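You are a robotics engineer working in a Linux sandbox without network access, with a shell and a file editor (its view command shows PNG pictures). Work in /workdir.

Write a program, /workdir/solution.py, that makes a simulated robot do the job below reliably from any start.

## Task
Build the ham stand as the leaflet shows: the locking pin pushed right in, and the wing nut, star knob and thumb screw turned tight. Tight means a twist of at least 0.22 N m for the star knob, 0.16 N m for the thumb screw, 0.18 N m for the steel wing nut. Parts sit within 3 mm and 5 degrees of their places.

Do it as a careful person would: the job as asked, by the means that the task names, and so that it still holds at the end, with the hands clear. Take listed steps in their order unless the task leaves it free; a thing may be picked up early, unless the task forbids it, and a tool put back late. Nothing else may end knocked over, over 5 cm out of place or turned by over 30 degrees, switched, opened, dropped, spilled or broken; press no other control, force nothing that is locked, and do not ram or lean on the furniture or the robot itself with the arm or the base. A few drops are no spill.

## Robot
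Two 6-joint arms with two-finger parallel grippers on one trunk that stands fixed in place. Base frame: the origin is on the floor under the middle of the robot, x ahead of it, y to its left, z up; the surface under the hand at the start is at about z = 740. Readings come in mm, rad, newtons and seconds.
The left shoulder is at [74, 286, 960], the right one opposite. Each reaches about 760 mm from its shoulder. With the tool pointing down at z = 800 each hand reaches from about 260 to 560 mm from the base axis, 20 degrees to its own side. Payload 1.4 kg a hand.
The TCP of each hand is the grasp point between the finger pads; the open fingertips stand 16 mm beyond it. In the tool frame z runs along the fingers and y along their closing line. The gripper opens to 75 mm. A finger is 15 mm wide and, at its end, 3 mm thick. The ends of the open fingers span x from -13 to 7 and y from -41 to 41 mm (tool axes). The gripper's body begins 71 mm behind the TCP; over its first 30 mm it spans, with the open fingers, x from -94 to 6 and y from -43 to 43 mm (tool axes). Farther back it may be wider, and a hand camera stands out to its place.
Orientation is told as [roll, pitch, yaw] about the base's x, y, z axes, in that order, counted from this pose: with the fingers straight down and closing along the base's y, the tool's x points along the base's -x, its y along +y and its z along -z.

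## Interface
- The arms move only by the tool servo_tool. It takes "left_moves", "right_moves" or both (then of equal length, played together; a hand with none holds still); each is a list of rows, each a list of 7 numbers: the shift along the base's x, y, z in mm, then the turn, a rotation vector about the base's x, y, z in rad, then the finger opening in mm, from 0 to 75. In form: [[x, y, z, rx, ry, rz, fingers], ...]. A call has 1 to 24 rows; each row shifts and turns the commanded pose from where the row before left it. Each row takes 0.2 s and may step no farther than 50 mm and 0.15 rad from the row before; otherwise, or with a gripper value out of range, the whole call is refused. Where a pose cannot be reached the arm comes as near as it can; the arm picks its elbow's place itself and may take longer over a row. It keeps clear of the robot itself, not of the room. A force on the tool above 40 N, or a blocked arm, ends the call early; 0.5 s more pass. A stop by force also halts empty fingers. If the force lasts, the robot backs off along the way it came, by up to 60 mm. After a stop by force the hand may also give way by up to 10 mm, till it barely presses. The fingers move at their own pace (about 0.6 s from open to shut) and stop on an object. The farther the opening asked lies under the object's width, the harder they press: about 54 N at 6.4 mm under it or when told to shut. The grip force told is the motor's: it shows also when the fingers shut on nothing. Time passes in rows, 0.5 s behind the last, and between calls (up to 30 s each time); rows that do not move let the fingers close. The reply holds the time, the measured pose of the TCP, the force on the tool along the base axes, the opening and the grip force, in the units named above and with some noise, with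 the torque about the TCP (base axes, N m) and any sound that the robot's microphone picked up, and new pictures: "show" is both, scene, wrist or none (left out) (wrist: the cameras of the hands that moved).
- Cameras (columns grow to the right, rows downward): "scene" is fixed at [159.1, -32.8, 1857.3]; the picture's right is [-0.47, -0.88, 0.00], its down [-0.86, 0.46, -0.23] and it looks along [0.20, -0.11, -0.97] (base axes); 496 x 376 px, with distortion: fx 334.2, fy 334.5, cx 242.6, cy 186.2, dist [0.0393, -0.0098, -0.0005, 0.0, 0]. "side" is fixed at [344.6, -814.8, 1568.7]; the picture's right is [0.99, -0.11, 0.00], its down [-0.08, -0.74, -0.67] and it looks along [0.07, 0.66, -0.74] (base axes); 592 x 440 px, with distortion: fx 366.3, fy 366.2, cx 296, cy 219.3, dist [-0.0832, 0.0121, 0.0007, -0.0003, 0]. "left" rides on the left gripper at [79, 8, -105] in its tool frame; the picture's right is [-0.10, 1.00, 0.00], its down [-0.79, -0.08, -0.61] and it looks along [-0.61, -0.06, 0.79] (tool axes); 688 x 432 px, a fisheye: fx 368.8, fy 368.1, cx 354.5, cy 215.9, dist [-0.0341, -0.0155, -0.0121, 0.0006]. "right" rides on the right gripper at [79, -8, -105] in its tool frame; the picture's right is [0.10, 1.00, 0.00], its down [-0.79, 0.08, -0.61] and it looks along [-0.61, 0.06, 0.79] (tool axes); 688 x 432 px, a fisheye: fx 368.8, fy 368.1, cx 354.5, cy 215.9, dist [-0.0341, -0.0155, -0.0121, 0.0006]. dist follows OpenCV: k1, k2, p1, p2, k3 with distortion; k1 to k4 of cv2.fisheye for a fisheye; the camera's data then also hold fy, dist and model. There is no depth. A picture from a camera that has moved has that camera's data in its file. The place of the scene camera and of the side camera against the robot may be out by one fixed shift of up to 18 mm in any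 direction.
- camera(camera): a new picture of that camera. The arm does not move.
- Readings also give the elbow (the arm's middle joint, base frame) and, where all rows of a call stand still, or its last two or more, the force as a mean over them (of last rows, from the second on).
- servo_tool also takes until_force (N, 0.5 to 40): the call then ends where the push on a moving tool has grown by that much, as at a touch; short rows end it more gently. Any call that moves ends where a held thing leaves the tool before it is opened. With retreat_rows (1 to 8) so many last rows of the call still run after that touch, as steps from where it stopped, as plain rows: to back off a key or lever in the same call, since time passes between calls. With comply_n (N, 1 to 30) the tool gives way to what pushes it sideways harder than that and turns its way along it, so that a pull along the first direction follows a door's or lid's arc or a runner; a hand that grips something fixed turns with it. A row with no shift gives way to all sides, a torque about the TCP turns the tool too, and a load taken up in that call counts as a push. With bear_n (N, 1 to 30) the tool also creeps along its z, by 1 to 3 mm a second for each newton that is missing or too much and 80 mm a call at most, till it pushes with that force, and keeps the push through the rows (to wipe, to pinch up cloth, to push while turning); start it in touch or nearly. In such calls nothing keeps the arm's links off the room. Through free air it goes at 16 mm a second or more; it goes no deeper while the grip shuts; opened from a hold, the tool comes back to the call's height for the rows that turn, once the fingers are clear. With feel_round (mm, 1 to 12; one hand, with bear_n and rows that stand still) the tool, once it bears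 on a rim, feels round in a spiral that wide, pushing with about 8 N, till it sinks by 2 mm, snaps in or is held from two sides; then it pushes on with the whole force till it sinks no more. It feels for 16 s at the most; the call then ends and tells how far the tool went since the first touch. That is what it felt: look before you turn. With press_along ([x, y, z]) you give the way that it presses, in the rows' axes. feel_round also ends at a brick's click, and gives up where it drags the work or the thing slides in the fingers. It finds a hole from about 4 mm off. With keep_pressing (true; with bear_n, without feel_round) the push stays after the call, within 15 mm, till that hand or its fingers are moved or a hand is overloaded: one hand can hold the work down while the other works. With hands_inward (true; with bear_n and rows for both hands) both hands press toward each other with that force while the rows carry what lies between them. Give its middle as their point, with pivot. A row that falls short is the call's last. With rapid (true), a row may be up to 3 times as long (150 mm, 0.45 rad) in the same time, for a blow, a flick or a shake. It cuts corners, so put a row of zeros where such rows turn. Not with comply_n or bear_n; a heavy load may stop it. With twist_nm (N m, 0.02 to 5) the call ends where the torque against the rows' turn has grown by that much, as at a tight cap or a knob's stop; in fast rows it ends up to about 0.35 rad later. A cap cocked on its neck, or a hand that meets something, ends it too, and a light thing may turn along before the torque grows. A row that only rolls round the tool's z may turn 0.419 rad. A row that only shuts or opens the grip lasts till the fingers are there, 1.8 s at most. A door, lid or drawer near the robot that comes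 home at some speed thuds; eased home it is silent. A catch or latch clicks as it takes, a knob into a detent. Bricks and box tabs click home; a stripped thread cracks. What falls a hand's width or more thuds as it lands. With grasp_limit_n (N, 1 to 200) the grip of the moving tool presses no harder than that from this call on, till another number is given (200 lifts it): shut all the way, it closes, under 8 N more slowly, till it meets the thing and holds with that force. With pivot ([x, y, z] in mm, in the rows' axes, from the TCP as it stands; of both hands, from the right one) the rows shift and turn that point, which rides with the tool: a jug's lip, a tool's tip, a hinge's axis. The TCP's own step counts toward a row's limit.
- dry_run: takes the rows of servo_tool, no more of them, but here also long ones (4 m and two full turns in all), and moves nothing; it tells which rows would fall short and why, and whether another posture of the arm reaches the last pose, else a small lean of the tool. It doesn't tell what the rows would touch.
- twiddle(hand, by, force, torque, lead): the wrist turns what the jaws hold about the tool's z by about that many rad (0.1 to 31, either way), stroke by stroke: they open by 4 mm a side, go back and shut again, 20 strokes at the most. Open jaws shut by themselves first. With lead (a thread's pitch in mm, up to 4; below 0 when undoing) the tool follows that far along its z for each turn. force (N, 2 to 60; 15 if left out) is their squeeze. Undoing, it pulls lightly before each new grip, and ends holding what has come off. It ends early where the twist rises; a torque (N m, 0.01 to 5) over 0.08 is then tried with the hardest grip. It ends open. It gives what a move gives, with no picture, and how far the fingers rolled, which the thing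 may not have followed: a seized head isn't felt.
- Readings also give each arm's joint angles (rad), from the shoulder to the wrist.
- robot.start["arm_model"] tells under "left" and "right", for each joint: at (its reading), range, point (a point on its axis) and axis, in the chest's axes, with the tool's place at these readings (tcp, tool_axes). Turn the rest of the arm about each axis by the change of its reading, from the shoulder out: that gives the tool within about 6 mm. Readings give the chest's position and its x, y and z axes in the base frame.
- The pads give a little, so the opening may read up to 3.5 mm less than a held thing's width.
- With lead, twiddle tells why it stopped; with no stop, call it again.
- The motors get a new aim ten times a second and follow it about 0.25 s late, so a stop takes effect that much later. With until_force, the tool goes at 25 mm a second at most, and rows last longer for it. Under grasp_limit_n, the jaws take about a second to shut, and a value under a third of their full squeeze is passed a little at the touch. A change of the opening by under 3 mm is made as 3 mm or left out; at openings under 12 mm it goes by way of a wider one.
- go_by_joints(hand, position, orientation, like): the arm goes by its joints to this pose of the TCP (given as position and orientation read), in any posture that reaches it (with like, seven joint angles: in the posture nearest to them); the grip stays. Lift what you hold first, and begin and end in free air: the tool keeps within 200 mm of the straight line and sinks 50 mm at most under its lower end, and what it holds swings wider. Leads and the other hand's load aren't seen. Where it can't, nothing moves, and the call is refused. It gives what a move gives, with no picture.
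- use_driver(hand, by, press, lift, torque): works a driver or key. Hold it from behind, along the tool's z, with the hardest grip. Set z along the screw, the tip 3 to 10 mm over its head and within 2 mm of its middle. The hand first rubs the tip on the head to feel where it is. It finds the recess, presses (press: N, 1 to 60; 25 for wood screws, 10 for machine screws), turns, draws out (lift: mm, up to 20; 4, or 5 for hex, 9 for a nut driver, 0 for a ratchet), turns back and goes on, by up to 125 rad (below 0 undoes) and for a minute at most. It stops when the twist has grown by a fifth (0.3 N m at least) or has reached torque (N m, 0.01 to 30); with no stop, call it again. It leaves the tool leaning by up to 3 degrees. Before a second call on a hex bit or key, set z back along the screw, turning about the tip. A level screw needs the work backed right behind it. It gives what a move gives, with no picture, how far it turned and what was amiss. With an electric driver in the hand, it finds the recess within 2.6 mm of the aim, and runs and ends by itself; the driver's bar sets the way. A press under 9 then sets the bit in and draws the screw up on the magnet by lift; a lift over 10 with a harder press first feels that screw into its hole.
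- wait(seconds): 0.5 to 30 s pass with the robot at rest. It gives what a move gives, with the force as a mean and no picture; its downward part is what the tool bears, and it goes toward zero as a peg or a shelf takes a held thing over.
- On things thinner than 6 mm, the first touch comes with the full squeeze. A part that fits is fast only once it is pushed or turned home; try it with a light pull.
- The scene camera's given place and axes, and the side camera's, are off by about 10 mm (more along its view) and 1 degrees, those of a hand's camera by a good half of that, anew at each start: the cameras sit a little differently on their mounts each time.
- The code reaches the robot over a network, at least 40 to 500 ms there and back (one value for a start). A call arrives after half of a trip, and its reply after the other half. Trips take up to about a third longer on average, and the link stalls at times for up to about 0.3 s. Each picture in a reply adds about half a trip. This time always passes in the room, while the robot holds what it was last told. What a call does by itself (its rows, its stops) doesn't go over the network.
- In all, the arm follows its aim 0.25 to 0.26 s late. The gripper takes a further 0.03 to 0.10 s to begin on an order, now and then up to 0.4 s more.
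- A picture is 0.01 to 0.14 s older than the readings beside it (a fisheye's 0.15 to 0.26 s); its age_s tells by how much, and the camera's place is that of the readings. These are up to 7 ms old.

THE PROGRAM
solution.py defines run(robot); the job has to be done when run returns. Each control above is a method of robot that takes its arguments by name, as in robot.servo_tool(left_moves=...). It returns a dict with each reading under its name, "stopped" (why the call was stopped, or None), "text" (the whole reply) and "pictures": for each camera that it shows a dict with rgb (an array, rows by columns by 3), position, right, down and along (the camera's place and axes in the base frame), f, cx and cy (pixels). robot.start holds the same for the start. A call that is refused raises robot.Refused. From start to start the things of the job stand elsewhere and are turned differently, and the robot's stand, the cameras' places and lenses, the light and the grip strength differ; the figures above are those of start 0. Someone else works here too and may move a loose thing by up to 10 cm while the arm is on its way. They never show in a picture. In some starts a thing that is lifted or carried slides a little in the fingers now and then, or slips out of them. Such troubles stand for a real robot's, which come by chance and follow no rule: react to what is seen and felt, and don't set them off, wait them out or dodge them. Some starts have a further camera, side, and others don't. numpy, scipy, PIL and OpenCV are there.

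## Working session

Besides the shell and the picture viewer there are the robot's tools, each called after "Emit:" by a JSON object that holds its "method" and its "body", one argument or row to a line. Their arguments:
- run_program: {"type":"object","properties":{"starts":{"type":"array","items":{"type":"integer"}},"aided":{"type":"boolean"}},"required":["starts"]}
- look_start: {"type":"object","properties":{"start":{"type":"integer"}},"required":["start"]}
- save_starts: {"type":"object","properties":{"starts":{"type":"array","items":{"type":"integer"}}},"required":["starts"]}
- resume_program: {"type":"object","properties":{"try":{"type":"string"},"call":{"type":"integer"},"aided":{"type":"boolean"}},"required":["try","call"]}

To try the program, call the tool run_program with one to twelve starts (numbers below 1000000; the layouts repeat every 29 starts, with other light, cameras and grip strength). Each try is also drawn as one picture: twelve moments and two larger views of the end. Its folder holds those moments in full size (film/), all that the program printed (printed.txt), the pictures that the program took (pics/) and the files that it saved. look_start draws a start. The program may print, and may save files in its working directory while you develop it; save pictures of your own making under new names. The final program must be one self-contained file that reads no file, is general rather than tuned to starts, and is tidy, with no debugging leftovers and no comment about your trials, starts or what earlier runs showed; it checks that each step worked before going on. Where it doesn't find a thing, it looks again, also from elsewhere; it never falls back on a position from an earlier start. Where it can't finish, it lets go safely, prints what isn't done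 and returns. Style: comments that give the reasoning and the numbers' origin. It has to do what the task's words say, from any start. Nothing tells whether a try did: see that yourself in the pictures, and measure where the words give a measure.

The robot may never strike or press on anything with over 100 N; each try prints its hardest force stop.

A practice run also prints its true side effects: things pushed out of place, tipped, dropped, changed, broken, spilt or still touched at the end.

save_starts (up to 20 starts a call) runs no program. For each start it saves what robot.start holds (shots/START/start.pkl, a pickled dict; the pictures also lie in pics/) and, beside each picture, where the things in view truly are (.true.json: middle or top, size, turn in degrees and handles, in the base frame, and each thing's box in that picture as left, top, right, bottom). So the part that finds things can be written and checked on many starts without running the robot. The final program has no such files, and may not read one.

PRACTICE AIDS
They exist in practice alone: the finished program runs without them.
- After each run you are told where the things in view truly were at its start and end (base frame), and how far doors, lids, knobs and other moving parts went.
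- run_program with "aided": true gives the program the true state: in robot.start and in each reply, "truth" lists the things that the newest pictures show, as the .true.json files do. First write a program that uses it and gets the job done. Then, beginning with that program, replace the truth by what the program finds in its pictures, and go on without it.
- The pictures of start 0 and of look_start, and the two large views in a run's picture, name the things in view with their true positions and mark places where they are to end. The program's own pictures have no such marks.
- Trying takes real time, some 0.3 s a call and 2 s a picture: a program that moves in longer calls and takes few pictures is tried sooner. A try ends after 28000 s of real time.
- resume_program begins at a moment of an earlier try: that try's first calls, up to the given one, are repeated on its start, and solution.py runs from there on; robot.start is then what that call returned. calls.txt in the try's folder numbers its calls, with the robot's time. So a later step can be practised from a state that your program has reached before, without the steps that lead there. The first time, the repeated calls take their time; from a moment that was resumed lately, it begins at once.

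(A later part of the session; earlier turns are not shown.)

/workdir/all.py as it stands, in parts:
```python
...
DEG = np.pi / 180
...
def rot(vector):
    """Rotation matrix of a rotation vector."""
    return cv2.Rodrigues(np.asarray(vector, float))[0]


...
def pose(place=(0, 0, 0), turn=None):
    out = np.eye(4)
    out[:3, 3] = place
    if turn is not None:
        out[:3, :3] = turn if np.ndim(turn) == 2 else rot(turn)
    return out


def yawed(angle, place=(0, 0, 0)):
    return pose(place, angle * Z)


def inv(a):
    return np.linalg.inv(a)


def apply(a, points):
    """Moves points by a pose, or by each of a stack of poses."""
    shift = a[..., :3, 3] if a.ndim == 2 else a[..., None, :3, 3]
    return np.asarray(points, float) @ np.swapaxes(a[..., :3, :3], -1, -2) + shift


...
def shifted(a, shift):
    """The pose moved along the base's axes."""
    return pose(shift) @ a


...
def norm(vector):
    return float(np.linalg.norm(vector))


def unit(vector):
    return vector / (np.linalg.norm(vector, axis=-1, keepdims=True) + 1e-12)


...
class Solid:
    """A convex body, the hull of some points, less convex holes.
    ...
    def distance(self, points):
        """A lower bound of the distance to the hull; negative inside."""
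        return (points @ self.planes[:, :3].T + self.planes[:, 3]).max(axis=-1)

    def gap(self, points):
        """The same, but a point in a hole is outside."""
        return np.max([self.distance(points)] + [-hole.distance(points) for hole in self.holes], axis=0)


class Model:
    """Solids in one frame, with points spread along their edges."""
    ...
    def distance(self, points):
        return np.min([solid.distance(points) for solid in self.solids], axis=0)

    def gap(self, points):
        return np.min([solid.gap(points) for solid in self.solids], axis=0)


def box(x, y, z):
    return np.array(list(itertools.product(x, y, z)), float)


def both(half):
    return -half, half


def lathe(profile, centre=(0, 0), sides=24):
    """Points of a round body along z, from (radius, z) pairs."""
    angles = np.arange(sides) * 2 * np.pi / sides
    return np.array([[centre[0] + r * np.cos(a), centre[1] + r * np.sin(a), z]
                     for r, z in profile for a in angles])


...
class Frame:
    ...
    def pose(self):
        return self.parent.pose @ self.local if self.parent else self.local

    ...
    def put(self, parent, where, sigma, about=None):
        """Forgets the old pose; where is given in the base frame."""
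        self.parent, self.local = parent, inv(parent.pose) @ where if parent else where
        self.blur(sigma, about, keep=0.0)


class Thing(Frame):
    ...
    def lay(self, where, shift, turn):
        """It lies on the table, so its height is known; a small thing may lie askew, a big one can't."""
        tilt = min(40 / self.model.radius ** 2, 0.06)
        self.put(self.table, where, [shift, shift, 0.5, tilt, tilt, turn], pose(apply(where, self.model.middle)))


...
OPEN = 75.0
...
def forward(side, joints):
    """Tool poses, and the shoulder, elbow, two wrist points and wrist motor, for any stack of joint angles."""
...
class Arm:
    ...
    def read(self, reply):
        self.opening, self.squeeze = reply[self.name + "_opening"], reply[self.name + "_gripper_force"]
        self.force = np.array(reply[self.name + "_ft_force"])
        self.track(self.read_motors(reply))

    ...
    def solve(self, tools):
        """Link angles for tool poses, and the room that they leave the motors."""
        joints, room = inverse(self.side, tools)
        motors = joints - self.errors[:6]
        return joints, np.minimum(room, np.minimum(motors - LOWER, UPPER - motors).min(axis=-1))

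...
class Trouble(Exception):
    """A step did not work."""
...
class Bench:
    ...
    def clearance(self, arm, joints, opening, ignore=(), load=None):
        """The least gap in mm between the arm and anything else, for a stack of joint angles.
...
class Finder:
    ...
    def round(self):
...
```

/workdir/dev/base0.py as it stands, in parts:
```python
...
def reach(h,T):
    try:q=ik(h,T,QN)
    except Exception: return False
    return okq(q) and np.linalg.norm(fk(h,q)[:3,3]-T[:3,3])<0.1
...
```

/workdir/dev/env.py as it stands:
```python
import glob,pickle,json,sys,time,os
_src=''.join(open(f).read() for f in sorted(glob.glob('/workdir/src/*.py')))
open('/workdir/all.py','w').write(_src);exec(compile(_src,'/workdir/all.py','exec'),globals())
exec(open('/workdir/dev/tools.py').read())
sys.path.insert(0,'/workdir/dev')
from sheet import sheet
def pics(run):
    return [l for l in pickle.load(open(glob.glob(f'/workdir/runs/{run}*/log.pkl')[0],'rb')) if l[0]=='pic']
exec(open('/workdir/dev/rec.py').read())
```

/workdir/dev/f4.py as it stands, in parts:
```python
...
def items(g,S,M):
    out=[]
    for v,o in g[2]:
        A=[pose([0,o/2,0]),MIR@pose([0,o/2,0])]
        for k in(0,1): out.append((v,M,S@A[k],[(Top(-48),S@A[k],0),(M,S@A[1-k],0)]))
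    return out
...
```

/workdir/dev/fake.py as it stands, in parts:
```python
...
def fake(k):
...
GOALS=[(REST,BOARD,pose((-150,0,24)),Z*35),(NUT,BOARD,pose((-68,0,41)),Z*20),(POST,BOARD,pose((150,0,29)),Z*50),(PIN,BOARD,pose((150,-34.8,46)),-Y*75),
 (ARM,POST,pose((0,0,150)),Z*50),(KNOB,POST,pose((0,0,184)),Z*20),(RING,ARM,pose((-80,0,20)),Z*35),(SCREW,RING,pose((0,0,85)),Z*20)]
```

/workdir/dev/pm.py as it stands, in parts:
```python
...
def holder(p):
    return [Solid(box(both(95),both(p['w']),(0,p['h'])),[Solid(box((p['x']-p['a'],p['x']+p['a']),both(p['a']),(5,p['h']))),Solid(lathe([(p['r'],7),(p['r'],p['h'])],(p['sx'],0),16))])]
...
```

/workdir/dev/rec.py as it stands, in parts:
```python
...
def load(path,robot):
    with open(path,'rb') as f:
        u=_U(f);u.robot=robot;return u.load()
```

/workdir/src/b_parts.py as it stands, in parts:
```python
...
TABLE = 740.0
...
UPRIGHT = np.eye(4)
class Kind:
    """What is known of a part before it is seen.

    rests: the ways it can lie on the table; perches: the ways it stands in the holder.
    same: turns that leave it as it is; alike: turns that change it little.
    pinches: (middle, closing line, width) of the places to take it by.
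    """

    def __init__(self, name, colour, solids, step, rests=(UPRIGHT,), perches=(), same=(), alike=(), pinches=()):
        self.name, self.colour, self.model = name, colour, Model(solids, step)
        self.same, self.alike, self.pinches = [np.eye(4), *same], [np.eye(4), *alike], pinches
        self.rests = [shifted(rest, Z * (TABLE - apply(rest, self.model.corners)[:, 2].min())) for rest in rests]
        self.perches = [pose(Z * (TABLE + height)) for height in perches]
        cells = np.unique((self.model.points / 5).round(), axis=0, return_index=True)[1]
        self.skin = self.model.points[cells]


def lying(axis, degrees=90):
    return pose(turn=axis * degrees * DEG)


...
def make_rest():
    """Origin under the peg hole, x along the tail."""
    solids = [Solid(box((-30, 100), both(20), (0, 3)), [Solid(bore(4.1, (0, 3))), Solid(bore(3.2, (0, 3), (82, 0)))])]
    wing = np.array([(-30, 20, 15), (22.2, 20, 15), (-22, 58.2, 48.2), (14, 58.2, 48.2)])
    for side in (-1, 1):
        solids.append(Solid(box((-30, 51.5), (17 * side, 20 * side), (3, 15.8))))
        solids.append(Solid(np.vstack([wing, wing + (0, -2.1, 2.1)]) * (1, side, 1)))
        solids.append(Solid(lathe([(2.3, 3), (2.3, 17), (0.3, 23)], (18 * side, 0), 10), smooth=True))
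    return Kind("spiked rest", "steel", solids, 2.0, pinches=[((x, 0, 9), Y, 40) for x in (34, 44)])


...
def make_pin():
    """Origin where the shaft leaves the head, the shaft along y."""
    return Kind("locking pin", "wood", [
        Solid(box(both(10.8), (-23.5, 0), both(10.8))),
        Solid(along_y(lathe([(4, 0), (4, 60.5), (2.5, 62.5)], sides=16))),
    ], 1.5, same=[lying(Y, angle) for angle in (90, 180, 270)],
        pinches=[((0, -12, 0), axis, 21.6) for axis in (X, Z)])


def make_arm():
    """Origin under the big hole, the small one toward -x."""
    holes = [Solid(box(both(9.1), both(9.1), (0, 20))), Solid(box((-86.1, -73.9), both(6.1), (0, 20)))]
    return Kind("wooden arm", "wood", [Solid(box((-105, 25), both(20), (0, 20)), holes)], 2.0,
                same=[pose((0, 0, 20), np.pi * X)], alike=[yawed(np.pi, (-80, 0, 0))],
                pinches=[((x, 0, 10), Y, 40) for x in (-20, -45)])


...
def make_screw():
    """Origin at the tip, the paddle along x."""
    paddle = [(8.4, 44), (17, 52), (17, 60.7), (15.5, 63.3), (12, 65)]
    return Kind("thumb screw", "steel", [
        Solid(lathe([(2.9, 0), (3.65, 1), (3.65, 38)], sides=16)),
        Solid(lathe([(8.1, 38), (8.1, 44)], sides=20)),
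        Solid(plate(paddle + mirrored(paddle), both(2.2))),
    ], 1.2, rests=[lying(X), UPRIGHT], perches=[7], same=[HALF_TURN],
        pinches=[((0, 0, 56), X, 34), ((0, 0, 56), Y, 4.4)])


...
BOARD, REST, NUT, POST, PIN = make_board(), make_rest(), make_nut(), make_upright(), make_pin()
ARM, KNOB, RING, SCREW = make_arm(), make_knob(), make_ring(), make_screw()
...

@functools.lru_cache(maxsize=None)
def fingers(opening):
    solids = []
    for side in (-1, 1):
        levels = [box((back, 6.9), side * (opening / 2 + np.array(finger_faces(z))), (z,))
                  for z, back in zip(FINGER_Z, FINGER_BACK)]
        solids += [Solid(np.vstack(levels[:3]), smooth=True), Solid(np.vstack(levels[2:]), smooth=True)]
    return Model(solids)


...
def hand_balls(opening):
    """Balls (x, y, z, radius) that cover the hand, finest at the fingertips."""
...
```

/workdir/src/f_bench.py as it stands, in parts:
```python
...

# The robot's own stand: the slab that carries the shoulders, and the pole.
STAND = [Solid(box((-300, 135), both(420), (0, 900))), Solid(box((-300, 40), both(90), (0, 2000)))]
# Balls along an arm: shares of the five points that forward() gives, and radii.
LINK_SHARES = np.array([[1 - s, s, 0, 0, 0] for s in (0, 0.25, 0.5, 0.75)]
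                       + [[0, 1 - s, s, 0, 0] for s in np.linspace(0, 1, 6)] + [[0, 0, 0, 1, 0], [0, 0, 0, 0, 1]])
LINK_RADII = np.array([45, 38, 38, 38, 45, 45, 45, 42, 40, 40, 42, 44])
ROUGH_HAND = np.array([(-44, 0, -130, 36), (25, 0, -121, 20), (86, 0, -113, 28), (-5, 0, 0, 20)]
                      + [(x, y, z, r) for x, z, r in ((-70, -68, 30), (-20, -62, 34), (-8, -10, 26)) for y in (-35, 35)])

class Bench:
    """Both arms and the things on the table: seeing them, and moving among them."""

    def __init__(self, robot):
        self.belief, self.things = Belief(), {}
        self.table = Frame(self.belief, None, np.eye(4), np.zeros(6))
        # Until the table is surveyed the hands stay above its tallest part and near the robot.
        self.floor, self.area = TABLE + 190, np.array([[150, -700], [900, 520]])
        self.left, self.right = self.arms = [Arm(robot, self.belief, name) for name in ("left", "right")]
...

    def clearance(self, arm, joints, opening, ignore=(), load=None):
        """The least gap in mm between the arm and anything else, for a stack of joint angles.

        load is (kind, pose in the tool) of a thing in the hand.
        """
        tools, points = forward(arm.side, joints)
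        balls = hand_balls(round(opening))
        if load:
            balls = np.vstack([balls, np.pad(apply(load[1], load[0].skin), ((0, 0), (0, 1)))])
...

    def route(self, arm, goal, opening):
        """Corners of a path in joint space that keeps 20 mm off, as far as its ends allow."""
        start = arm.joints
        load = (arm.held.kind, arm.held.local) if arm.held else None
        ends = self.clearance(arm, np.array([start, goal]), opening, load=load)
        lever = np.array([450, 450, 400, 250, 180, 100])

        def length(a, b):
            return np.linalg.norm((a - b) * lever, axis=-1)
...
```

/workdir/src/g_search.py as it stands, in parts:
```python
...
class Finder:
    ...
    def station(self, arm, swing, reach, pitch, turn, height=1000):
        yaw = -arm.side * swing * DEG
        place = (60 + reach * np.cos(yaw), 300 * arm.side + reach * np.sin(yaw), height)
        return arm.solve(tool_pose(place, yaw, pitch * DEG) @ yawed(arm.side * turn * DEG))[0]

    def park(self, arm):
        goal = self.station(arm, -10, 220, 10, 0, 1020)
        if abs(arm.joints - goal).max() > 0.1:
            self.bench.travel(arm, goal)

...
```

```bash
cd /workdir && cat > dev/ed.py <<'EOF'
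def sub(f,a,b):
    f='/workdir/'+f;s=open(f).read();assert s.count(a)==1,(f,a,s.count(a));open(f,'w').write(s.replace(a,b))
EOF
python - <<'EOF'
import sys;sys.path.insert(0,'dev')
from ed import sub
sub('src/b_parts.py','''    return Kind("spiked rest", "steel", solids, 2.0, pinches=[((x, 0, 9), Y, 40) for x in (34, 44)])''',
'''    pinches = [((x, 0, 9), Y, 40) for x in (34, 44)]
    pinches += [((-2, 44 * side, 37.3), unit(np.array([0, -33.2 * side, 38.2])), 3) for side in (-1, 1)]
    return Kind("spiked rest", "steel", solids, 2.0, pinches=pinches)''')
EOF
cat > src/h_plans.py <<'EOF'


# ------------------------------------------------------------------ choosing grasps

BACK = pose((0, 0, -45))  # the open hand comes and goes along its fingers, from this far
SPARE = 18                # mm by which the fingers open beyond a part's width
LIFT = 45 * Z             # enough to draw the ring and the screw out of the holder


class Grasps:
    """All ways to hold a part: the tool's poses in its frame, the widths held and their costs.

    Skewed ones only serve to fetch a part that lies badly.
    """

    def __init__(self, kind, skew):
        rows = []
        for middle, axis, width in kind.pinches:
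            across = X if abs(axis[2]) > 0.5 else Z
            turns = [rot(sign * skew * about) for sign in (-1, 1) for about in (across, np.cross(axis, across))]
            width = width / np.cos(skew) + 12 * np.tan(skew)
            balls = hand_balls(round(min(width + SPARE, OPEN)))
            balls = np.vstack([hand_balls(round(width + 3)), balls, balls + (0, 0, -20, 0)])
            # The pads grip near their tips: the part lies 5 to 12 mm beyond the TCP.
            for turn, (depth, cost), sign, angle in itertools.product(
                    turns if skew else turns[:1], [(5, 0), (9, 0.15), (12, 0.6)], (1, -1), np.arange(0, 360, 7.5)):
                along = rot(axis * angle * DEG) @ across
                axes = turn @ np.column_stack([np.cross(sign * axis, along), sign * axis, along])
                tool = pose(middle - depth * axes[:, 2], axes)
                if (kind.model.gap(apply(tool, balls[:, :3])) - balls[:, 3]).min() > 0:
                    rows.append((tool, width, cost + norm(middle - kind.model.middle) / 50 + 4 * skew))
        self.tools, self.widths, self.costs = (np.array(column) for column in zip(*rows))
        self.skew = skew


grasps = functools.lru_cache(maxsize=None)(Grasps)


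class Planner:
    """Weighs grasps by how well the arms reach them and how free the hand stays."""

    def __init__(self, bench):
        self.bench = bench

    def costs(self, arm, thing, tools, widths, shift):
        """The cost of holding a thing at each tool pose, of moving it by shift and of coming or leaving empty."""
        joints, room = arm.solve(np.array([tools, tools @ BACK, shifted(tools, shift)]))
        room = room.min(axis=0)
        out = np.where(room > 0.04, 0.1 / room.clip(0.04), np.inf)
        gaps, ignore = np.full(len(tools), np.inf), (thing, self.bench.other(arm))
        for width in np.unique(widths):
            for stage, opening in zip(joints, (width + SPARE, width + SPARE, width)):
                index = np.flatnonzero((widths == width) & (out < np.inf) & (gaps > 0.9))
                if len(index):
                    gaps[index] = np.minimum(gaps[index], self.bench.clearance(arm, stage[index], opening, ignore))
        return out + np.where(gaps > 0.9, 1.5 / gaps.clip(0.9), np.inf)

    def table(self, arm, thing, holds, poses, shift, allowed=True):
        """Costs for each pose of the thing (rows) and each of its grasps (columns)."""
        out = np.full((len(poses), len(holds.tools)), np.inf)
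        rows, columns = np.nonzero(np.broadcast_to(allowed, out.shape))
        for first in range(0, len(rows), 3000):
            i, j = rows[first:first + 3000], columns[first:first + 3000]
            out[i, j] = self.costs(arm, thing, np.array(poses)[i] @ holds.tools[j], holds.widths[j], shift)
        return out

    def spots(self, thing):
        """Free places on the table, in all ways of lying that are safe, in random order."""
        bench, kind = self.bench, thing.kind
        for _ in range(20000):
            rest = kind.stands[bench.rng.integers(len(kind.stands))]
            place = bench.rng.uniform((bench.area[0, 0] + 30, -480, 0), (600, 450, 0))
            where = yawed(bench.rng.uniform(0, 2 * np.pi), place) @ shifted(rest, -apply(rest, kind.model.middle) * (1, 1, 0))
            skin = apply(where, kind.skin)
            if (skin[:, :2] > bench.area[0] + 20).all() and (skin[:, :2] < bench.area[1] - 20).all() and all(
                    other.model.distance(apply(inv(other.pose), skin)).min() > 25
                    for other in bench.things.values() if other is not thing):
                yield where

    def choose(self, thing, ends):
        """The hand and grasp to take a thing with, and where to put it down on the way (None: no need).

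        ends gives for each arm the cost of each grasp at the goal.
        """
        arms, holds = self.bench.arms, grasps(thing.kind, 0.0)
        ends = {arm: ends[arm] + holds.costs for arm in arms}
        best = (np.inf,)
        for skew in (0.0, 20 * DEG, 35 * DEG):
            firsts = grasps(thing.kind, skew)
            starts = {arm: self.table(arm, thing, firsts, [thing.pose], LIFT)[0] for arm in arms}
            for arm in arms if not skew else ():
                total = starts[arm] + ends[arm]
                if total.min() < best[0]:
                    best = (total.min(), arm, firsts, total.argmin(), None)
            able = [arm for arm in arms if starts[arm].min() < np.inf]
            for count, spot in enumerate(itertools.islice(self.spots(thing), 500 if able else 0)):
                # A second grip costs 3; the longer the search, the less it asks.
                if best[0] < 4 + count / 40:
                    break
                if skew and spot[2, :3] @ thing.pose[2, :3] < 0.99:
                    continue  # a skewed grip is too loose to turn the part over
                total = [starts[arm] + firsts.costs + self.table(arm, thing, firsts, [spot], LIFT, starts[arm] < np.inf)[0]
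                         for arm in able]
                k, index = np.unravel_index(np.argmin(total), np.shape(total))
                if total[k][index] < np.inf:
                    rest = min((ends[arm] + self.table(arm, thing, holds, [spot], LIFT, ends[arm] < np.inf)[0]).min()
                               for arm in arms)
                    # If no grip leads on from there, the part is at least brought within good reach.
                    cost = 3 + (total[k][index] + min(rest, 20 + norm(spot[:2, 3] - (330, 0)) / 100)) / 2
                    if cost < best[0]:
                        best = (cost, able[k], firsts, index, spot)
            if best[0] < 12:
                break
        if best[0] == np.inf:
            raise Trouble(f"no hand can take the {thing.kind.name}")
        return best
EOF
python - <<'EOF'
import sys;sys.path.insert(0,'/workdir/dev')
from ed import sub
sub('src/b_parts.py','''    rests: the ways it can lie on the table; perches: the ways it stands in the holder.''','''    rests: the ways it can lie on the table, the last shaky of them too shaky to put it down so;
    perches: the ways it stands in the holder.''')
sub('src/b_parts.py','''rests=(UPRIGHT,), perches=(), same=(), alike=(), pinches=()):''','''rests=(UPRIGHT,), shaky=0, perches=(),
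                 same=(), alike=(), pinches=()):''')
sub('src/b_parts.py','''        self.perches = [''','''        self.stands = [rest @ turn for rest in self.rests[:len(rests) - shaky] for turn in self.same
                       if abs(apply(rest @ turn, self.model.corners)[:, 2].min() - TABLE) < 0.1]
        self.perches = [''')
sub('src/b_parts.py',"rests=[lying(X), UPRIGHT], perches=[7]","rests=[lying(X), UPRIGHT], shaky=1, perches=[7]")
EOF
cat > dev/p1.py <<'EOF'
from fake import *
for k in map(int,sys.argv[1:]):
    B=fake(k);P=Planner(B);line=f'{k:2d}';t0=time.time()
    for kind,par,loc,sh in GOALS:
        th=B.things[kind];goal=B.things[par].pose@loc;sh=B.things[par].pose[:3,:3]@sh;H=grasps(kind,0.)
        var=[goal@yawed(a*30*DEG) for a in range(12)] if kind in(NUT,KNOB,SCREW) else [goal@s for s in kind.same]
        if kind is PIN: var=[shifted(v,sh/2) for v in var];sh=sh*.65
        ends={arm:P.table(arm,th,H,var,sh).min(0) for arm in B.arms};txt=''
        if min(e.min() for e in ends.values())==np.inf: txt='NOGOAL'
        else:
          for _ in range(3):
            try: c,arm,h,i,spot=P.choose(th,ends)
            except Trouble: txt+='NOSTART';break
            txt+=f"{arm.name[0]}{c:.1f}{'*'*round(h.skew*3)}"
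            if spot is None: break
            txt+='>';th.lay(spot,1,.01)
        line+=f' |{kind.name[-4:]} '+txt;th.put(B.things[par],goal,np.ones(6)*.01)
        if kind in(NUT,KNOB): th.local=th.local@pose(-14*Z)
    print(line,round(time.time()-t0),flush=True)
EOF
cd dev; export OMP_NUM_THREADS=1; python p1.py $(seq 0 14) > /tmp/a.txt & python p1.py $(seq 15 28) >/tmp/b.txt; wait; cat /tmp/a.txt /tmp/b.txt
```

```text
 0 |rest l4.8>r1.6 | nut l2.3 |ight l4.2>r0.5 | pin r2.3 | arm r13.9>r13.8>r13.8> |knob r1.1 |ring r1.6 |crew r1.1 26
 1 |rest l4.9>l1.7 | nut l2.1 |ight l2.4 | pin r5.3>r2.0 | arm r13.9>l13.9>l13.8> |knob r0.9 |ring l1.3 |crew l5.0>l1.8 22
 2 |rest l2.5 | nut l5.3>l2.3 |ight l0.5 | pin NOGOAL | arm r1.7 |knob r0.9 |ring l1.2 |crew l3.6 7
 3 |rest l1.9 | nut r2.1 |ight l4.0>l0.9 | pin r14.3>r14.2>l14.5> | arm NOSTART |knob r0.9 |ring l1.7 |crew l1.8 36
 4 |rest r4.7>r1.6 | nut l5.1>l2.1 |ight l2.1 | pin r5.0>r2.1 | arm r5.0>r2.3 |knob r0.9 |ring l1.3 |crew NOSTART 8
 5 |rest l2.2 | nut l5.1>l2.0 |ight r0.6 | pin l3.4 | arm r2.1 |knob r0.9 |ring l1.1 |crew NOSTART 5
 6 |rest l2.1 | nut l5.5>l2.1 |ight l0.5 | pin NOGOAL | arm r1.9 |knob r0.9 |ring l1.1 |crew l1.7 6
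 7 |rest r1.9 | nut r2.6 |ight l0.8 | pin NOGOAL | arm r2.3 |knob r0.9 |ring l1.1 |crew l1.9 5
 8 |rest l2.0 | nut l5.3>l2.1 |ight l1.3 | pin NOGOAL | arm r2.0 |knob r1.0 |ring r1.5 |crew l5.3>l1.8 6
 9 |rest l4.8>r1.8 | nut r2.4 |ight l0.4 | pin NOGOAL | arm r1.7 |knob r1.0 |ring l1.1 |crew l1.0 7
10 |rest l4.7>r1.6 | nut r2.3 |ight l4.0>r0.5 | pin r5.0>r2.1 | arm r13.9>l13.9>r13.8> |knob r0.8 |ring NOSTART |crew NOSTART 37
11 |rest l4.9>l1.9 | nut r2.2 |ight r0.8 | pin r2.0 | arm r13.8>r13.9>r13.9> |knob r0.9 |ring l1.0 |crew l1.8 14
12 |rest l2.0 | nut r2.3 |ight r0.8 | pin r5.0>r2.1 | arm r2.1 |knob r0.9 |ring l1.3 |crew l5.8>r1.8 6
13 |rest l1.7 | nut r2.3 |ight l0.8 | pin r2.0 | arm r1.7 |knob r0.9 |ring l1.1 |crew NOSTART 5
14 |rest l4.9>r1.8 | nut r2.3 |ight r0.4 | pin r2.2 | arm r13.9>l13.9>l13.8> |knob r0.9 |ring l1.4 |crew l1.8 15
15 |rest r1.7 | nut l5.3>l2.1 |ight l3.5>l0.5 | pin NOGOAL | arm r14.0>r13.9>r13.8> |knob l1.4 |ring l1.1 |crew r1.8 25
16 |rest l1.9 | nut l5.1>l2.0 |ight l0.7 | pin r2.4 | arm r3.9 |knob r0.9 |ring l1.1 |crew l5.7>l1.7 8
17 |rest l2.2 | nut l2.1 |ight l1.4 | pin l2.3 | arm NOSTART |knob r0.9 |ring l1.2 |crew l1.7 4
18 |rest l2.6 | nut l5.1>l2.1 |ight r0.8 | pin r5.2>r2.2 | arm r2.8 |knob r0.9 |ring l3.2 |crew r7.1**>l1.7 11
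19 |rest l1.9 | nut l5.5>l2.1 |ight l1.6 | pin NOGOAL | arm r1.6 |knob r1.0 |ring r1.2 |crew r1.0 7
20 |rest l2.3 | nut l2.3 |ight l0.7 | pin r4.9>l2.0 | arm r1.7 |knob r0.9 |ring l1.1 |crew l7.2**>l1.7 6
21 |rest r4.4 | nut l2.4 |ight l4.2>r0.5 | pin r2.1 | arm r2.9 |knob r0.9 |ring l1.7 |crew r0.9 5
22 |rest r2.7 | nut l5.0>l2.0 |ight l0.5 | pin NOGOAL | arm r5.6>r3.3 |knob r1.1 |ring l1.0 |crew l1.8 6
23 |rest l1.7 | nut l5.1>l2.0 |ight l0.5 | pin NOGOAL | arm r4.9>r2.1 |knob r2.9 |ring l1.0 |crew l1.8 6
24 |rest l2.5 | nut l5.2>l2.3 |ight r0.9 | pin r5.3>r2.2 | arm r3.0 |knob r0.9 |ring NOSTART |crew r1.3 28
25 |rest l2.1 | nut l5.2>l2.4 |ight l3.6>r0.5 | pin r2.3 | arm r2.0 |knob r1.0 |ring l1.3 |crew l2.3 6
26 |rest l2.2 | nut l5.3>l2.1 |ight r1.6 | pin NOGOAL | arm r1.9 |knob r0.9 |ring r1.1 |crew r7.1**>l1.7 6
27 |rest l4.9>l1.9 | nut r5.1>r2.1 |ight r0.5 | pin r2.5 | arm r2.6 |knob r0.9 |ring l1.5 |crew NOSTART 5
28 |rest l4.9>l1.9 | nut l2.1 |ight l0.6 | pin NOGOAL | arm r1.7 |knob r0.9 |ring l1.1 |crew l3.1 6
```

```bash
cd /workdir && python - <<'EOF'
import sys;sys.path.insert(0,'/workdir/dev')
from ed import sub
sub('src/b_parts.py','''        pinches=[((0, -12, 0), axis, 21.6) for axis in (X, Z)])''',
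'''        pinches=[((0, -12, 0), axis, 21.6) for axis in (X, Z)]
        + [((x, -11.75, z), Y, 23.5) for x in both(7.5) for z in both(7.5)])''')
sub('src/b_parts.py','''        pinches=[((0, 0, 56), X, 34), ((0, 0, 56), Y, 4.4)])''','''        pinches=[((0, 0, 56), X, 34), ((0, 0, 56), Y, 4.4), ((0, 0, 27), X, 7.3)])''')
sub('src/b_parts.py','''for x in (-20, -45)])''','''for x in (-20, -45, -90)] + [((x, 0, 10), Z, 20) for x in (-40, -95)])''')
sub('src/b_parts.py','''@functools.lru_cache(maxsize=None)
def hand_balls''','''@functools.lru_cache(maxsize=None)
def hand_body(opening):
    """The hand as an obstacle to the other one: fingers, their roots, palm and motors, camera."""
    return Model([*fingers(opening).solids, Solid(box((-97, 9), both(max(opening / 2 + 26, 46)), (-100, -48))),
                  Solid(lathe([(34, -100), (34, -200)], (-44, 0), 8)), Solid(box((-15, 103), both(25), (-130, -96)))], 50)


@functools.lru_cache(maxsize=None)
def hand_balls''')
s=open('src/f_bench.py').read()
i=s.index('ROUGH_HAND = ');j=s.index('class Bench')
s=s[:i].rstrip()+'\n\n\n'+s[j:]
i=s.index('    def clearance');j=s.index('    def route')
s=s[:i]+'''    def clearance(self, arm, joints, opening, ignore=(), load=None, others=None):
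        """The least gap in mm between the arm and anything else, for a stack of joint angles.

        load is (kind, pose in the tool) of a thing in the hand; others are the other arm's angles, if not its present ones.
        """
        tools, points = forward(arm.side, joints)
        balls = hand_balls(round(opening))
        if load:
            balls = np.vstack([balls, np.pad(apply(load[1], load[0].skin), ((0, 0), (0, 1)))])
        links = LINK_SHARES @ points
        centres = np.concatenate([apply(tools, balls[:, :3]), links[:, 4:]], axis=1)
        radii = np.r_[balls[:, 3], LINK_RADII[4:]]
        x, y, z = np.moveaxis(centres, -1, 0)
        # Table, wall on the left, and the robot's stand: the slab under its shoulders and the pole.
        gaps = np.min([z - self.floor, self.area[1, 1] - y, np.maximum(x - 135, z - 900), np.maximum(x - 40, abs(y) - 90)], axis=0)
        obstacles = [(thing.model, thing.pose) for thing in self.things.values() if thing not in ignore and thing is not arm.held]
        other = self.other(arm)
        if other not in ignore:
            tool, points = forward(other.side, other.joints if others is None else others)
            obstacles.append((hand_body(round(other.opening) if others is None else 60), tool))
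            spans = cdist(centres.reshape(-1, 3), LINK_SHARES @ points) - LINK_RADII - 10
            gaps = np.minimum(gaps, spans.min(axis=1).reshape(gaps.shape))
        low, high = centres.min(axis=(0, 1)) - 70, centres.max(axis=(0, 1)) + 70
        for model, where in obstacles:
            middle = apply(where, model.middle)
            if (middle > low - model.radius).all() and (middle < high + model.radius).all():
                near = (x - middle[0]) ** 2 + (y - middle[1]) ** 2 + (z - middle[2]) ** 2 < (model.radius + 30 + radii) ** 2
                if near.any():
                    gaps[near] = np.minimum(gaps[near], model.gap(apply(inv(where), centres[near])))
        # The hand must also miss its own arm, up to the middle of the forearm.
        some = np.flatnonzero(radii[:len(balls)] > 18).tolist() + list(range(0, len(balls), 12))
        own = np.linalg.norm(centres[:, some, None] - links[:, None, :8], axis=-1) - radii[some, None] - LINK_RADII[:8]
        return np.minimum((gaps - radii).min(axis=1), own.min(axis=(1, 2)) + 10)

'''+s[j:]
i=s.index("# The robot's own stand");j=s.index('# Balls along an arm')
s=s[:i]+s[j:]
open('src/f_bench.py','w').write(s)
sub('src/g_search.py','self.station(arm, -10, 220, 10, 0, 1020)','self.station(arm, -22, 220, 10, 0, 1020)')
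EOF
cat > src/h_plans.py <<'EOF'


# ------------------------------------------------------------------ choosing grasps

BACK = pose((0, 0, -40))  # the open hand comes and goes along its fingers, from this far
LIFT = 45 * Z             # enough to draw the ring and the screw out of the holder


class Grasp:
    """The tool's pose in a part's frame, the width that it holds and how far it opens to take it."""

    def __init__(self, tool, width, depth, skew=0.0, cost=0.0):
        self.tool, self.width, self.depth, self.skew, self.cost = tool, width, depth, skew, cost
        self.opening = min(round(width + 16 + 45 * skew), OPEN)


@functools.lru_cache(maxsize=None)
def grasps(kind, skew=0.0):
    """All ways to hold a part. Skewed ones only serve to fetch a part that lies badly."""
    out = []
    for middle, axis, width in kind.pinches:
        across = X if abs(axis[2]) > 0.5 else Z
        turns = [rot(sign * skew * about) for sign in (-1, 1) for about in (across, np.cross(axis, across))]
        # The pads grip near their tips: the part lies 5 to 12 mm beyond the TCP.
        for turn, (depth, cost), sign, angle in itertools.product(
                turns if skew else turns[:1], [(5, 0), (9, 0.15), (12, 0.6)], (1, -1), np.arange(0, 360, 7.5)):
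            along = rot(axis * angle * DEG) @ across
            axes = turn @ np.column_stack([np.cross(sign * axis, along), sign * axis, along])
            grasp = Grasp(pose(middle - depth * axes[:, 2], axes), width, depth, skew,
                          cost + norm(middle - kind.model.middle) / 50 + 4 * skew)
            wide = hand_balls(grasp.opening)
            balls = np.vstack([wide, wide + (0, 0, -20, 0), wide if skew else hand_balls(round(width + 3))])
            if (kind.model.gap(apply(grasp.tool, balls[:, :3])) - balls[:, 3]).min() > 0:
                out.append(grasp)
    return out


class Planner:
    """Weighs grasps by how well the arms reach them and how free the hand stays."""

    def __init__(self, bench):
        self.bench, self.rng = bench, bench.rng

    def costs(self, arm, thing, tools, openings, shift):
        """The cost of holding a thing at each tool pose, of moving it by shift and of coming or leaving empty."""
        joints, room = arm.solve(np.array([tools, tools @ BACK, shifted(tools, shift)]))
        room = room.min(axis=0)
        gaps, ignore = np.where(room > 0.04, np.inf, 0), (thing, self.bench.other(arm))
        for opening in np.unique(openings):
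            for stage, less in zip(joints, (0, 0, 16)):
                index = np.flatnonzero((openings == opening) & (gaps > 0.9))
                if len(index):
                    gaps[index] = np.minimum(gaps[index], self.bench.clearance(arm, stage[index], opening - less, ignore))
        return np.where(gaps > 0.9, 0.1 / room.clip(0.04) + 1.5 / gaps.clip(0.9), np.inf)

    def table(self, arm, thing, holds, poses, shift, allowed=True):
        """Costs for each pose of the thing (rows) and each of some grasps (columns)."""
        tools, openings = np.array([grasp.tool for grasp in holds]), np.array([grasp.opening for grasp in holds])
        out = np.full((len(poses), len(holds)), np.inf)
        rows, columns = np.nonzero(np.broadcast_to(allowed, out.shape))
        for first in range(0, len(rows), 3000):
            i, j = rows[first:first + 3000], columns[first:first + 3000]
            out[i, j] = self.costs(arm, thing, np.array(poses)[i] @ tools[j], openings[j], shift)
        return out

    def spots(self, thing):
        """Free places on the table, in all safe ways of lying, in random order."""
        bench, kind = self.bench, thing.kind
        for _ in range(20000):
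            rest = kind.stands[self.rng.integers(len(kind.stands))]
            place = self.rng.uniform((bench.area[0, 0] + 30, -480, 0), (600, 450, 0))
            where = yawed(self.rng.uniform(0, 2 * np.pi), place) @ shifted(rest, -apply(rest, kind.model.middle) * (1, 1, 0))
            skin = apply(where, kind.skin)
            if (skin[:, :2] > bench.area[0] + 20).all() and (skin[:, :2] < bench.area[1] - 20).all() and all(
                    other.model.distance(apply(inv(other.pose), skin)).min() > 25
                    for other in bench.things.values() if other is not thing):
                yield where

    def draw(self, costs):
        """A random index, the likelier the cheaper."""
        return np.argmin(costs - self.rng.gumbel(size=len(costs)) * 0.7)

    def meeting(self, thing, giver, given, taken):
        """The cost and the thing's pose of a hand-over between two grasps."""
        bench, taker = self.bench, self.bench.other(giver)
        for one, two in ((given, taken), (taken, given)):
            balls = hand_balls(one.opening)
            balls = np.vstack([balls, balls + (0, 0, -20, 0)])
            if (hand_body(two.opening).gap(apply(inv(two.tool) @ one.tool, balls[:, :3])) - balls[:, 3]).min() < 6:
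                return np.inf, None
        poses = np.tile(np.eye(4), (400, 1, 1))
        poses[:, :3, :3] = Rotation.random(400, self.rng).as_matrix()
        poses[:, :3, 3] = self.rng.uniform((300, -120, 860), (500, 120, 1050), (400, 3))
        ends = [(giver, given), (taker, taken)]
        room = np.min([arm.solve(poses @ grasp.tool @ back)[1] for arm, grasp in ends for back in (np.eye(4), BACK)], axis=0)
        for k in np.argsort(-room)[:4]:
            if room[k] > 0.15:
                joints = {arm: arm.solve(poses[k] @ grasp.tool @ np.array([np.eye(4), BACK]))[0] for arm, grasp in ends}
                if all(bench.clearance(arm, joints[arm], grasp.opening, (thing, bench.other(arm)), (thing.kind, inv(grasp.tool))).min() > 25
                       and bench.clearance(arm, joints[arm], grasp.opening, (thing,), others=joints[bench.other(arm)][0]).min() > 3
                       for arm, grasp in ends):
                    return 0.2 / room[k], poses[k]
        return np.inf, None

    def choose(self, thing, ends):
        """The next leg toward a goal, where ends holds each arm's cost of each grasp there.

        Gives the hand and the grasp to take the thing with, the pose to bring it to
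        if that grasp does not do for the goal, and the other hand's grasp if it takes over there.
        """
        arms, holds = self.bench.arms, grasps(thing.kind)
        ends = {arm: ends[arm] + [grasp.cost for grasp in holds] for arm in arms}
        legs = [(np.inf,)]
        for skew in (0.0, 20 * DEG, 35 * DEG):
            firsts = grasps(thing.kind, skew) if skew else holds
            starts = {arm: self.table(arm, thing, firsts, [thing.pose], LIFT)[0] for arm in arms}
            for arm in () if skew else arms:
                total = starts[arm] + ends[arm]
                legs.append((total.min(), arm, holds[total.argmin()], None, None))
            starts = {arm: costs + [grasp.cost for grasp in firsts] for arm, costs in starts.items() if costs.min() < np.inf}
            for count, spot in enumerate(itertools.islice(self.spots(thing), 300 if starts else 0)):
                # A second grip costs 3; the longer the search, the less it asks.
                if min(leg[0] for leg in legs) < 4 + count / 25:
                    break
                for arm, costs in starts.items():
                    taker = self.bench.other(arm)
                    if not skew and ends[taker].min() < np.inf:
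                        i, j = self.draw(costs), self.draw(ends[taker])
                        cost, where = self.meeting(thing, arm, holds[i], holds[j])
                        legs.append((3.5 + (costs[i] + cost + ends[taker][j]) / 2, arm, holds[i], where, holds[j]))
                    if skew and spot[2, :3] @ thing.pose[2, :3] < 0.99:
                        continue  # a skewed grip is too loose to turn the part over
                    total = costs + self.table(arm, thing, firsts, [spot], LIFT, costs < np.inf)[0]
                    if total.min() < np.inf:
                        rest = min((ends[hand] + self.table(hand, thing, holds, [spot], LIFT, ends[hand] < np.inf)[0]).min()
                                   for hand in arms)
                        # If no grip leads on from there, the part is at least brought within good reach.
                        rest = min(rest, 22 + norm(spot[:2, 3] - (330, 0)) / 100)
                        legs.append((3 + (total.min() + rest) / 2, arm, firsts[total.argmin()], spot, None))
            if starts:
                break
        best = min(legs, key=lambda leg: leg[0])
        if best[0] == np.inf:
            raise Trouble(f"no hand can take the {thing.kind.name}")
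        self.cost = best[0]
        return best[1:]
EOF
cat > dev/p1.py <<'EOF'
from fake import *
for k in map(int,sys.argv[1:]):
    B=fake(k);P=Planner(B);line=f'{k:2d}';t0=time.time()
    for kind,par,loc,sh in GOALS:
        th=B.things[kind];goal=B.things[par].pose@loc;sh=B.things[par].pose[:3,:3]@sh;H=grasps(kind)
        var=[goal@yawed(a*30*DEG) for a in range(12)] if kind in(NUT,KNOB,SCREW) else [goal@s for s in kind.same]
        if kind is PIN: var=[shifted(v,sh/2) for v in var];sh=sh*.55
        ends={arm:P.table(arm,th,H,var,sh).min(0) for arm in B.arms};txt=''
        if min(e.min() for e in ends.values())==np.inf: txt='NOGOAL'
        else:
          for _ in range(3):
            try: arm,g,spot,g2=P.choose(th,ends)
            except Trouble: txt+='NOSTART';break
            txt+=f"{arm.name[0]}{P.cost:.1f}{'*'*round(g.skew*3)}"
            if g2: txt+='H'
            if spot is None or g2: break
            txt+='>';th.lay(spot,1,.01)
        line+=f' |{kind.name[-4:]} '+txt;th.put(B.things[par],goal,np.ones(6)*.01)
        if kind in(NUT,KNOB): th.local=th.local@pose(-14*Z)
    print(line,round(time.time()-t0),flush=True)
EOF
cd dev; export OMP_NUM_THREADS=1; python p1.py $(seq 0 14) > /tmp/a.txt & python p1.py $(seq 15 28) >/tmp/b.txt; wait; cat /tmp/a.txt /tmp/b.txt
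```

```text
 0 |rest l4.9>r1.6 | nut l2.1 |ight l3.8>r0.9 | pin r1.8 | arm r4.6H |knob r1.1 |ring r1.6 |crew r1.1 14
 1 |rest r4.8>r1.6 | nut l2.1 |ight l2.3 | pin r1.6 | arm r4.8H |knob r0.9 |ring l1.3 |crew l4.8>r1.8 5
 2 |rest l2.4 | nut l5.2>l2.1 |ight l0.5 | pin r1.4 | arm r1.7 |knob r0.9 |ring l1.2 |crew l3.5 8
 3 |rest l1.9 | nut r2.1 |ight l3.9>l0.7 | pin r1.5 | arm r5.4*>r1.6 |knob r0.9 |ring l1.6 |crew l1.8 10
 4 |rest r4.7>r1.6 | nut r5.3>r2.3 |ight l2.1 | pin r2.0 | arm r5.0>r2.3 |knob r0.9 |ring l1.3 |crew NOSTART 10
 5 |rest l2.2 | nut l5.2>l2.1 |ight r0.6 | pin r1.5 | arm r2.1 |knob r0.9 |ring l1.1 |crew l7.4**>l1.7 8
 6 |rest l2.1 | nut l5.5>l2.3 |ight l0.5 | pin r1.5 | arm r1.9 |knob r0.9 |ring l1.1 |crew l1.7 7
 7 |rest r1.9 | nut r2.6 |ight l0.8 | pin r5.1>l2.5 | arm r2.3 |knob r0.9 |ring l1.1 |crew l1.9 5
 8 |rest l2.0 | nut l5.4>l2.1 |ight l1.3 | pin r3.0 | arm r2.0 |knob r1.0 |ring r1.5 |crew l5.3>l1.8 8
 9 |rest l4.9>r1.8 | nut r2.4 |ight l0.4 | pin r2.4 | arm r1.7 |knob r0.9 |ring l1.1 |crew l1.0 8
10 |rest l4.7>r1.7 | nut r2.3 |ight l4.5>r0.7 | pin r1.6 | arm r4.8H |knob r0.8 |ring l4.7H |crew l7.3**>l1.7 6
11 |rest l5.1>l2.3 | nut r2.2 |ight r0.8 | pin l1.9 | arm r4.8H |knob r0.9 |ring l1.0 |crew l1.8 5
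12 |rest l2.0 | nut r2.3 |ight r0.8 | pin r1.5 | arm r2.1 |knob r0.9 |ring l1.3 |crew l4.8H 6
13 |rest l1.7 | nut r2.3 |ight l0.8 | pin r2.0 | arm r1.7 |knob r0.9 |ring l1.1 |crew l2.8 6
14 |rest l5.0>l2.0 | nut r2.3 |ight r0.4 | pin r1.5 | arm r4.2 |knob r0.9 |ring l1.4 |crew l1.8 5
15 |rest r1.7 | nut l5.3>l2.1 |ight l4.2>r0.9 | pin NOGOAL | arm r5.5H |knob l1.4 |ring l1.1 |crew r1.8 13
16 |rest l1.9 | nut r5.1>r2.0 |ight l0.7 | pin r1.9 | arm r2.6 |knob r0.9 |ring l1.1 |crew l4.5 8
17 |rest l2.2 | nut l2.1 |ight l1.4 | pin r1.4 | arm r5.6*>r1.7 |knob r0.9 |ring l1.2 |crew l1.7 8
18 |rest l2.6 | nut l5.1>l2.1 |ight r0.8 | pin r1.8 | arm r2.8 |knob r0.9 |ring l2.9 |crew r7.1**>l1.7 11
19 |rest l1.9 | nut r6.4>r3.7 |ight l1.6 | pin r2.2 | arm r1.6 |knob r1.0 |ring r1.2 |crew r1.0 8
20 |rest l2.3 | nut l2.3 |ight l0.7 | pin r1.3 | arm r1.7 |knob r0.9 |ring l1.1 |crew l6.9*>l1.7 7
21 |rest r4.4 | nut l2.4 |ight l4.0>r0.5 | pin r1.8 | arm r2.9 |knob r0.9 |ring l1.7 |crew r0.9 6
22 |rest r2.7 | nut r5.1>r2.1 |ight l0.5 | pin r5.5H | arm r5.1>r1.9 |knob r1.1 |ring l1.0 |crew l1.8 8
23 |rest l1.7 | nut r5.3>r2.4 |ight l0.5 | pin NOGOAL | arm r5.5H |knob r2.9 |ring l1.0 |crew l1.8 6
24 |rest l2.5 | nut l5.0>l2.1 |ight r0.9 | pin r2.2 | arm r3.0 |knob r0.9 |ring l5.1H |crew r1.3 9
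25 |rest l2.1 | nut r5.0>r2.0 |ight l3.6>r0.4 | pin r2.3 | arm r2.0 |knob r1.0 |ring l1.3 |crew l2.3 6
26 |rest l2.2 | nut r5.1>r2.1 |ight r1.5 | pin r2.0 | arm r1.9 |knob r0.9 |ring r1.1 |crew l6.7*>l1.7 7
27 |rest l4.8>l1.8 | nut r5.0>r2.0 |ight r0.5 | pin r2.4 | arm r2.6 |knob r0.9 |ring l1.5 |crew NOSTART 7
28 |rest l4.9>l1.9 | nut l2.1 |ight l0.6 | pin r2.0 | arm r1.7 |knob r0.9 |ring l1.1 |crew l3.1 8
```

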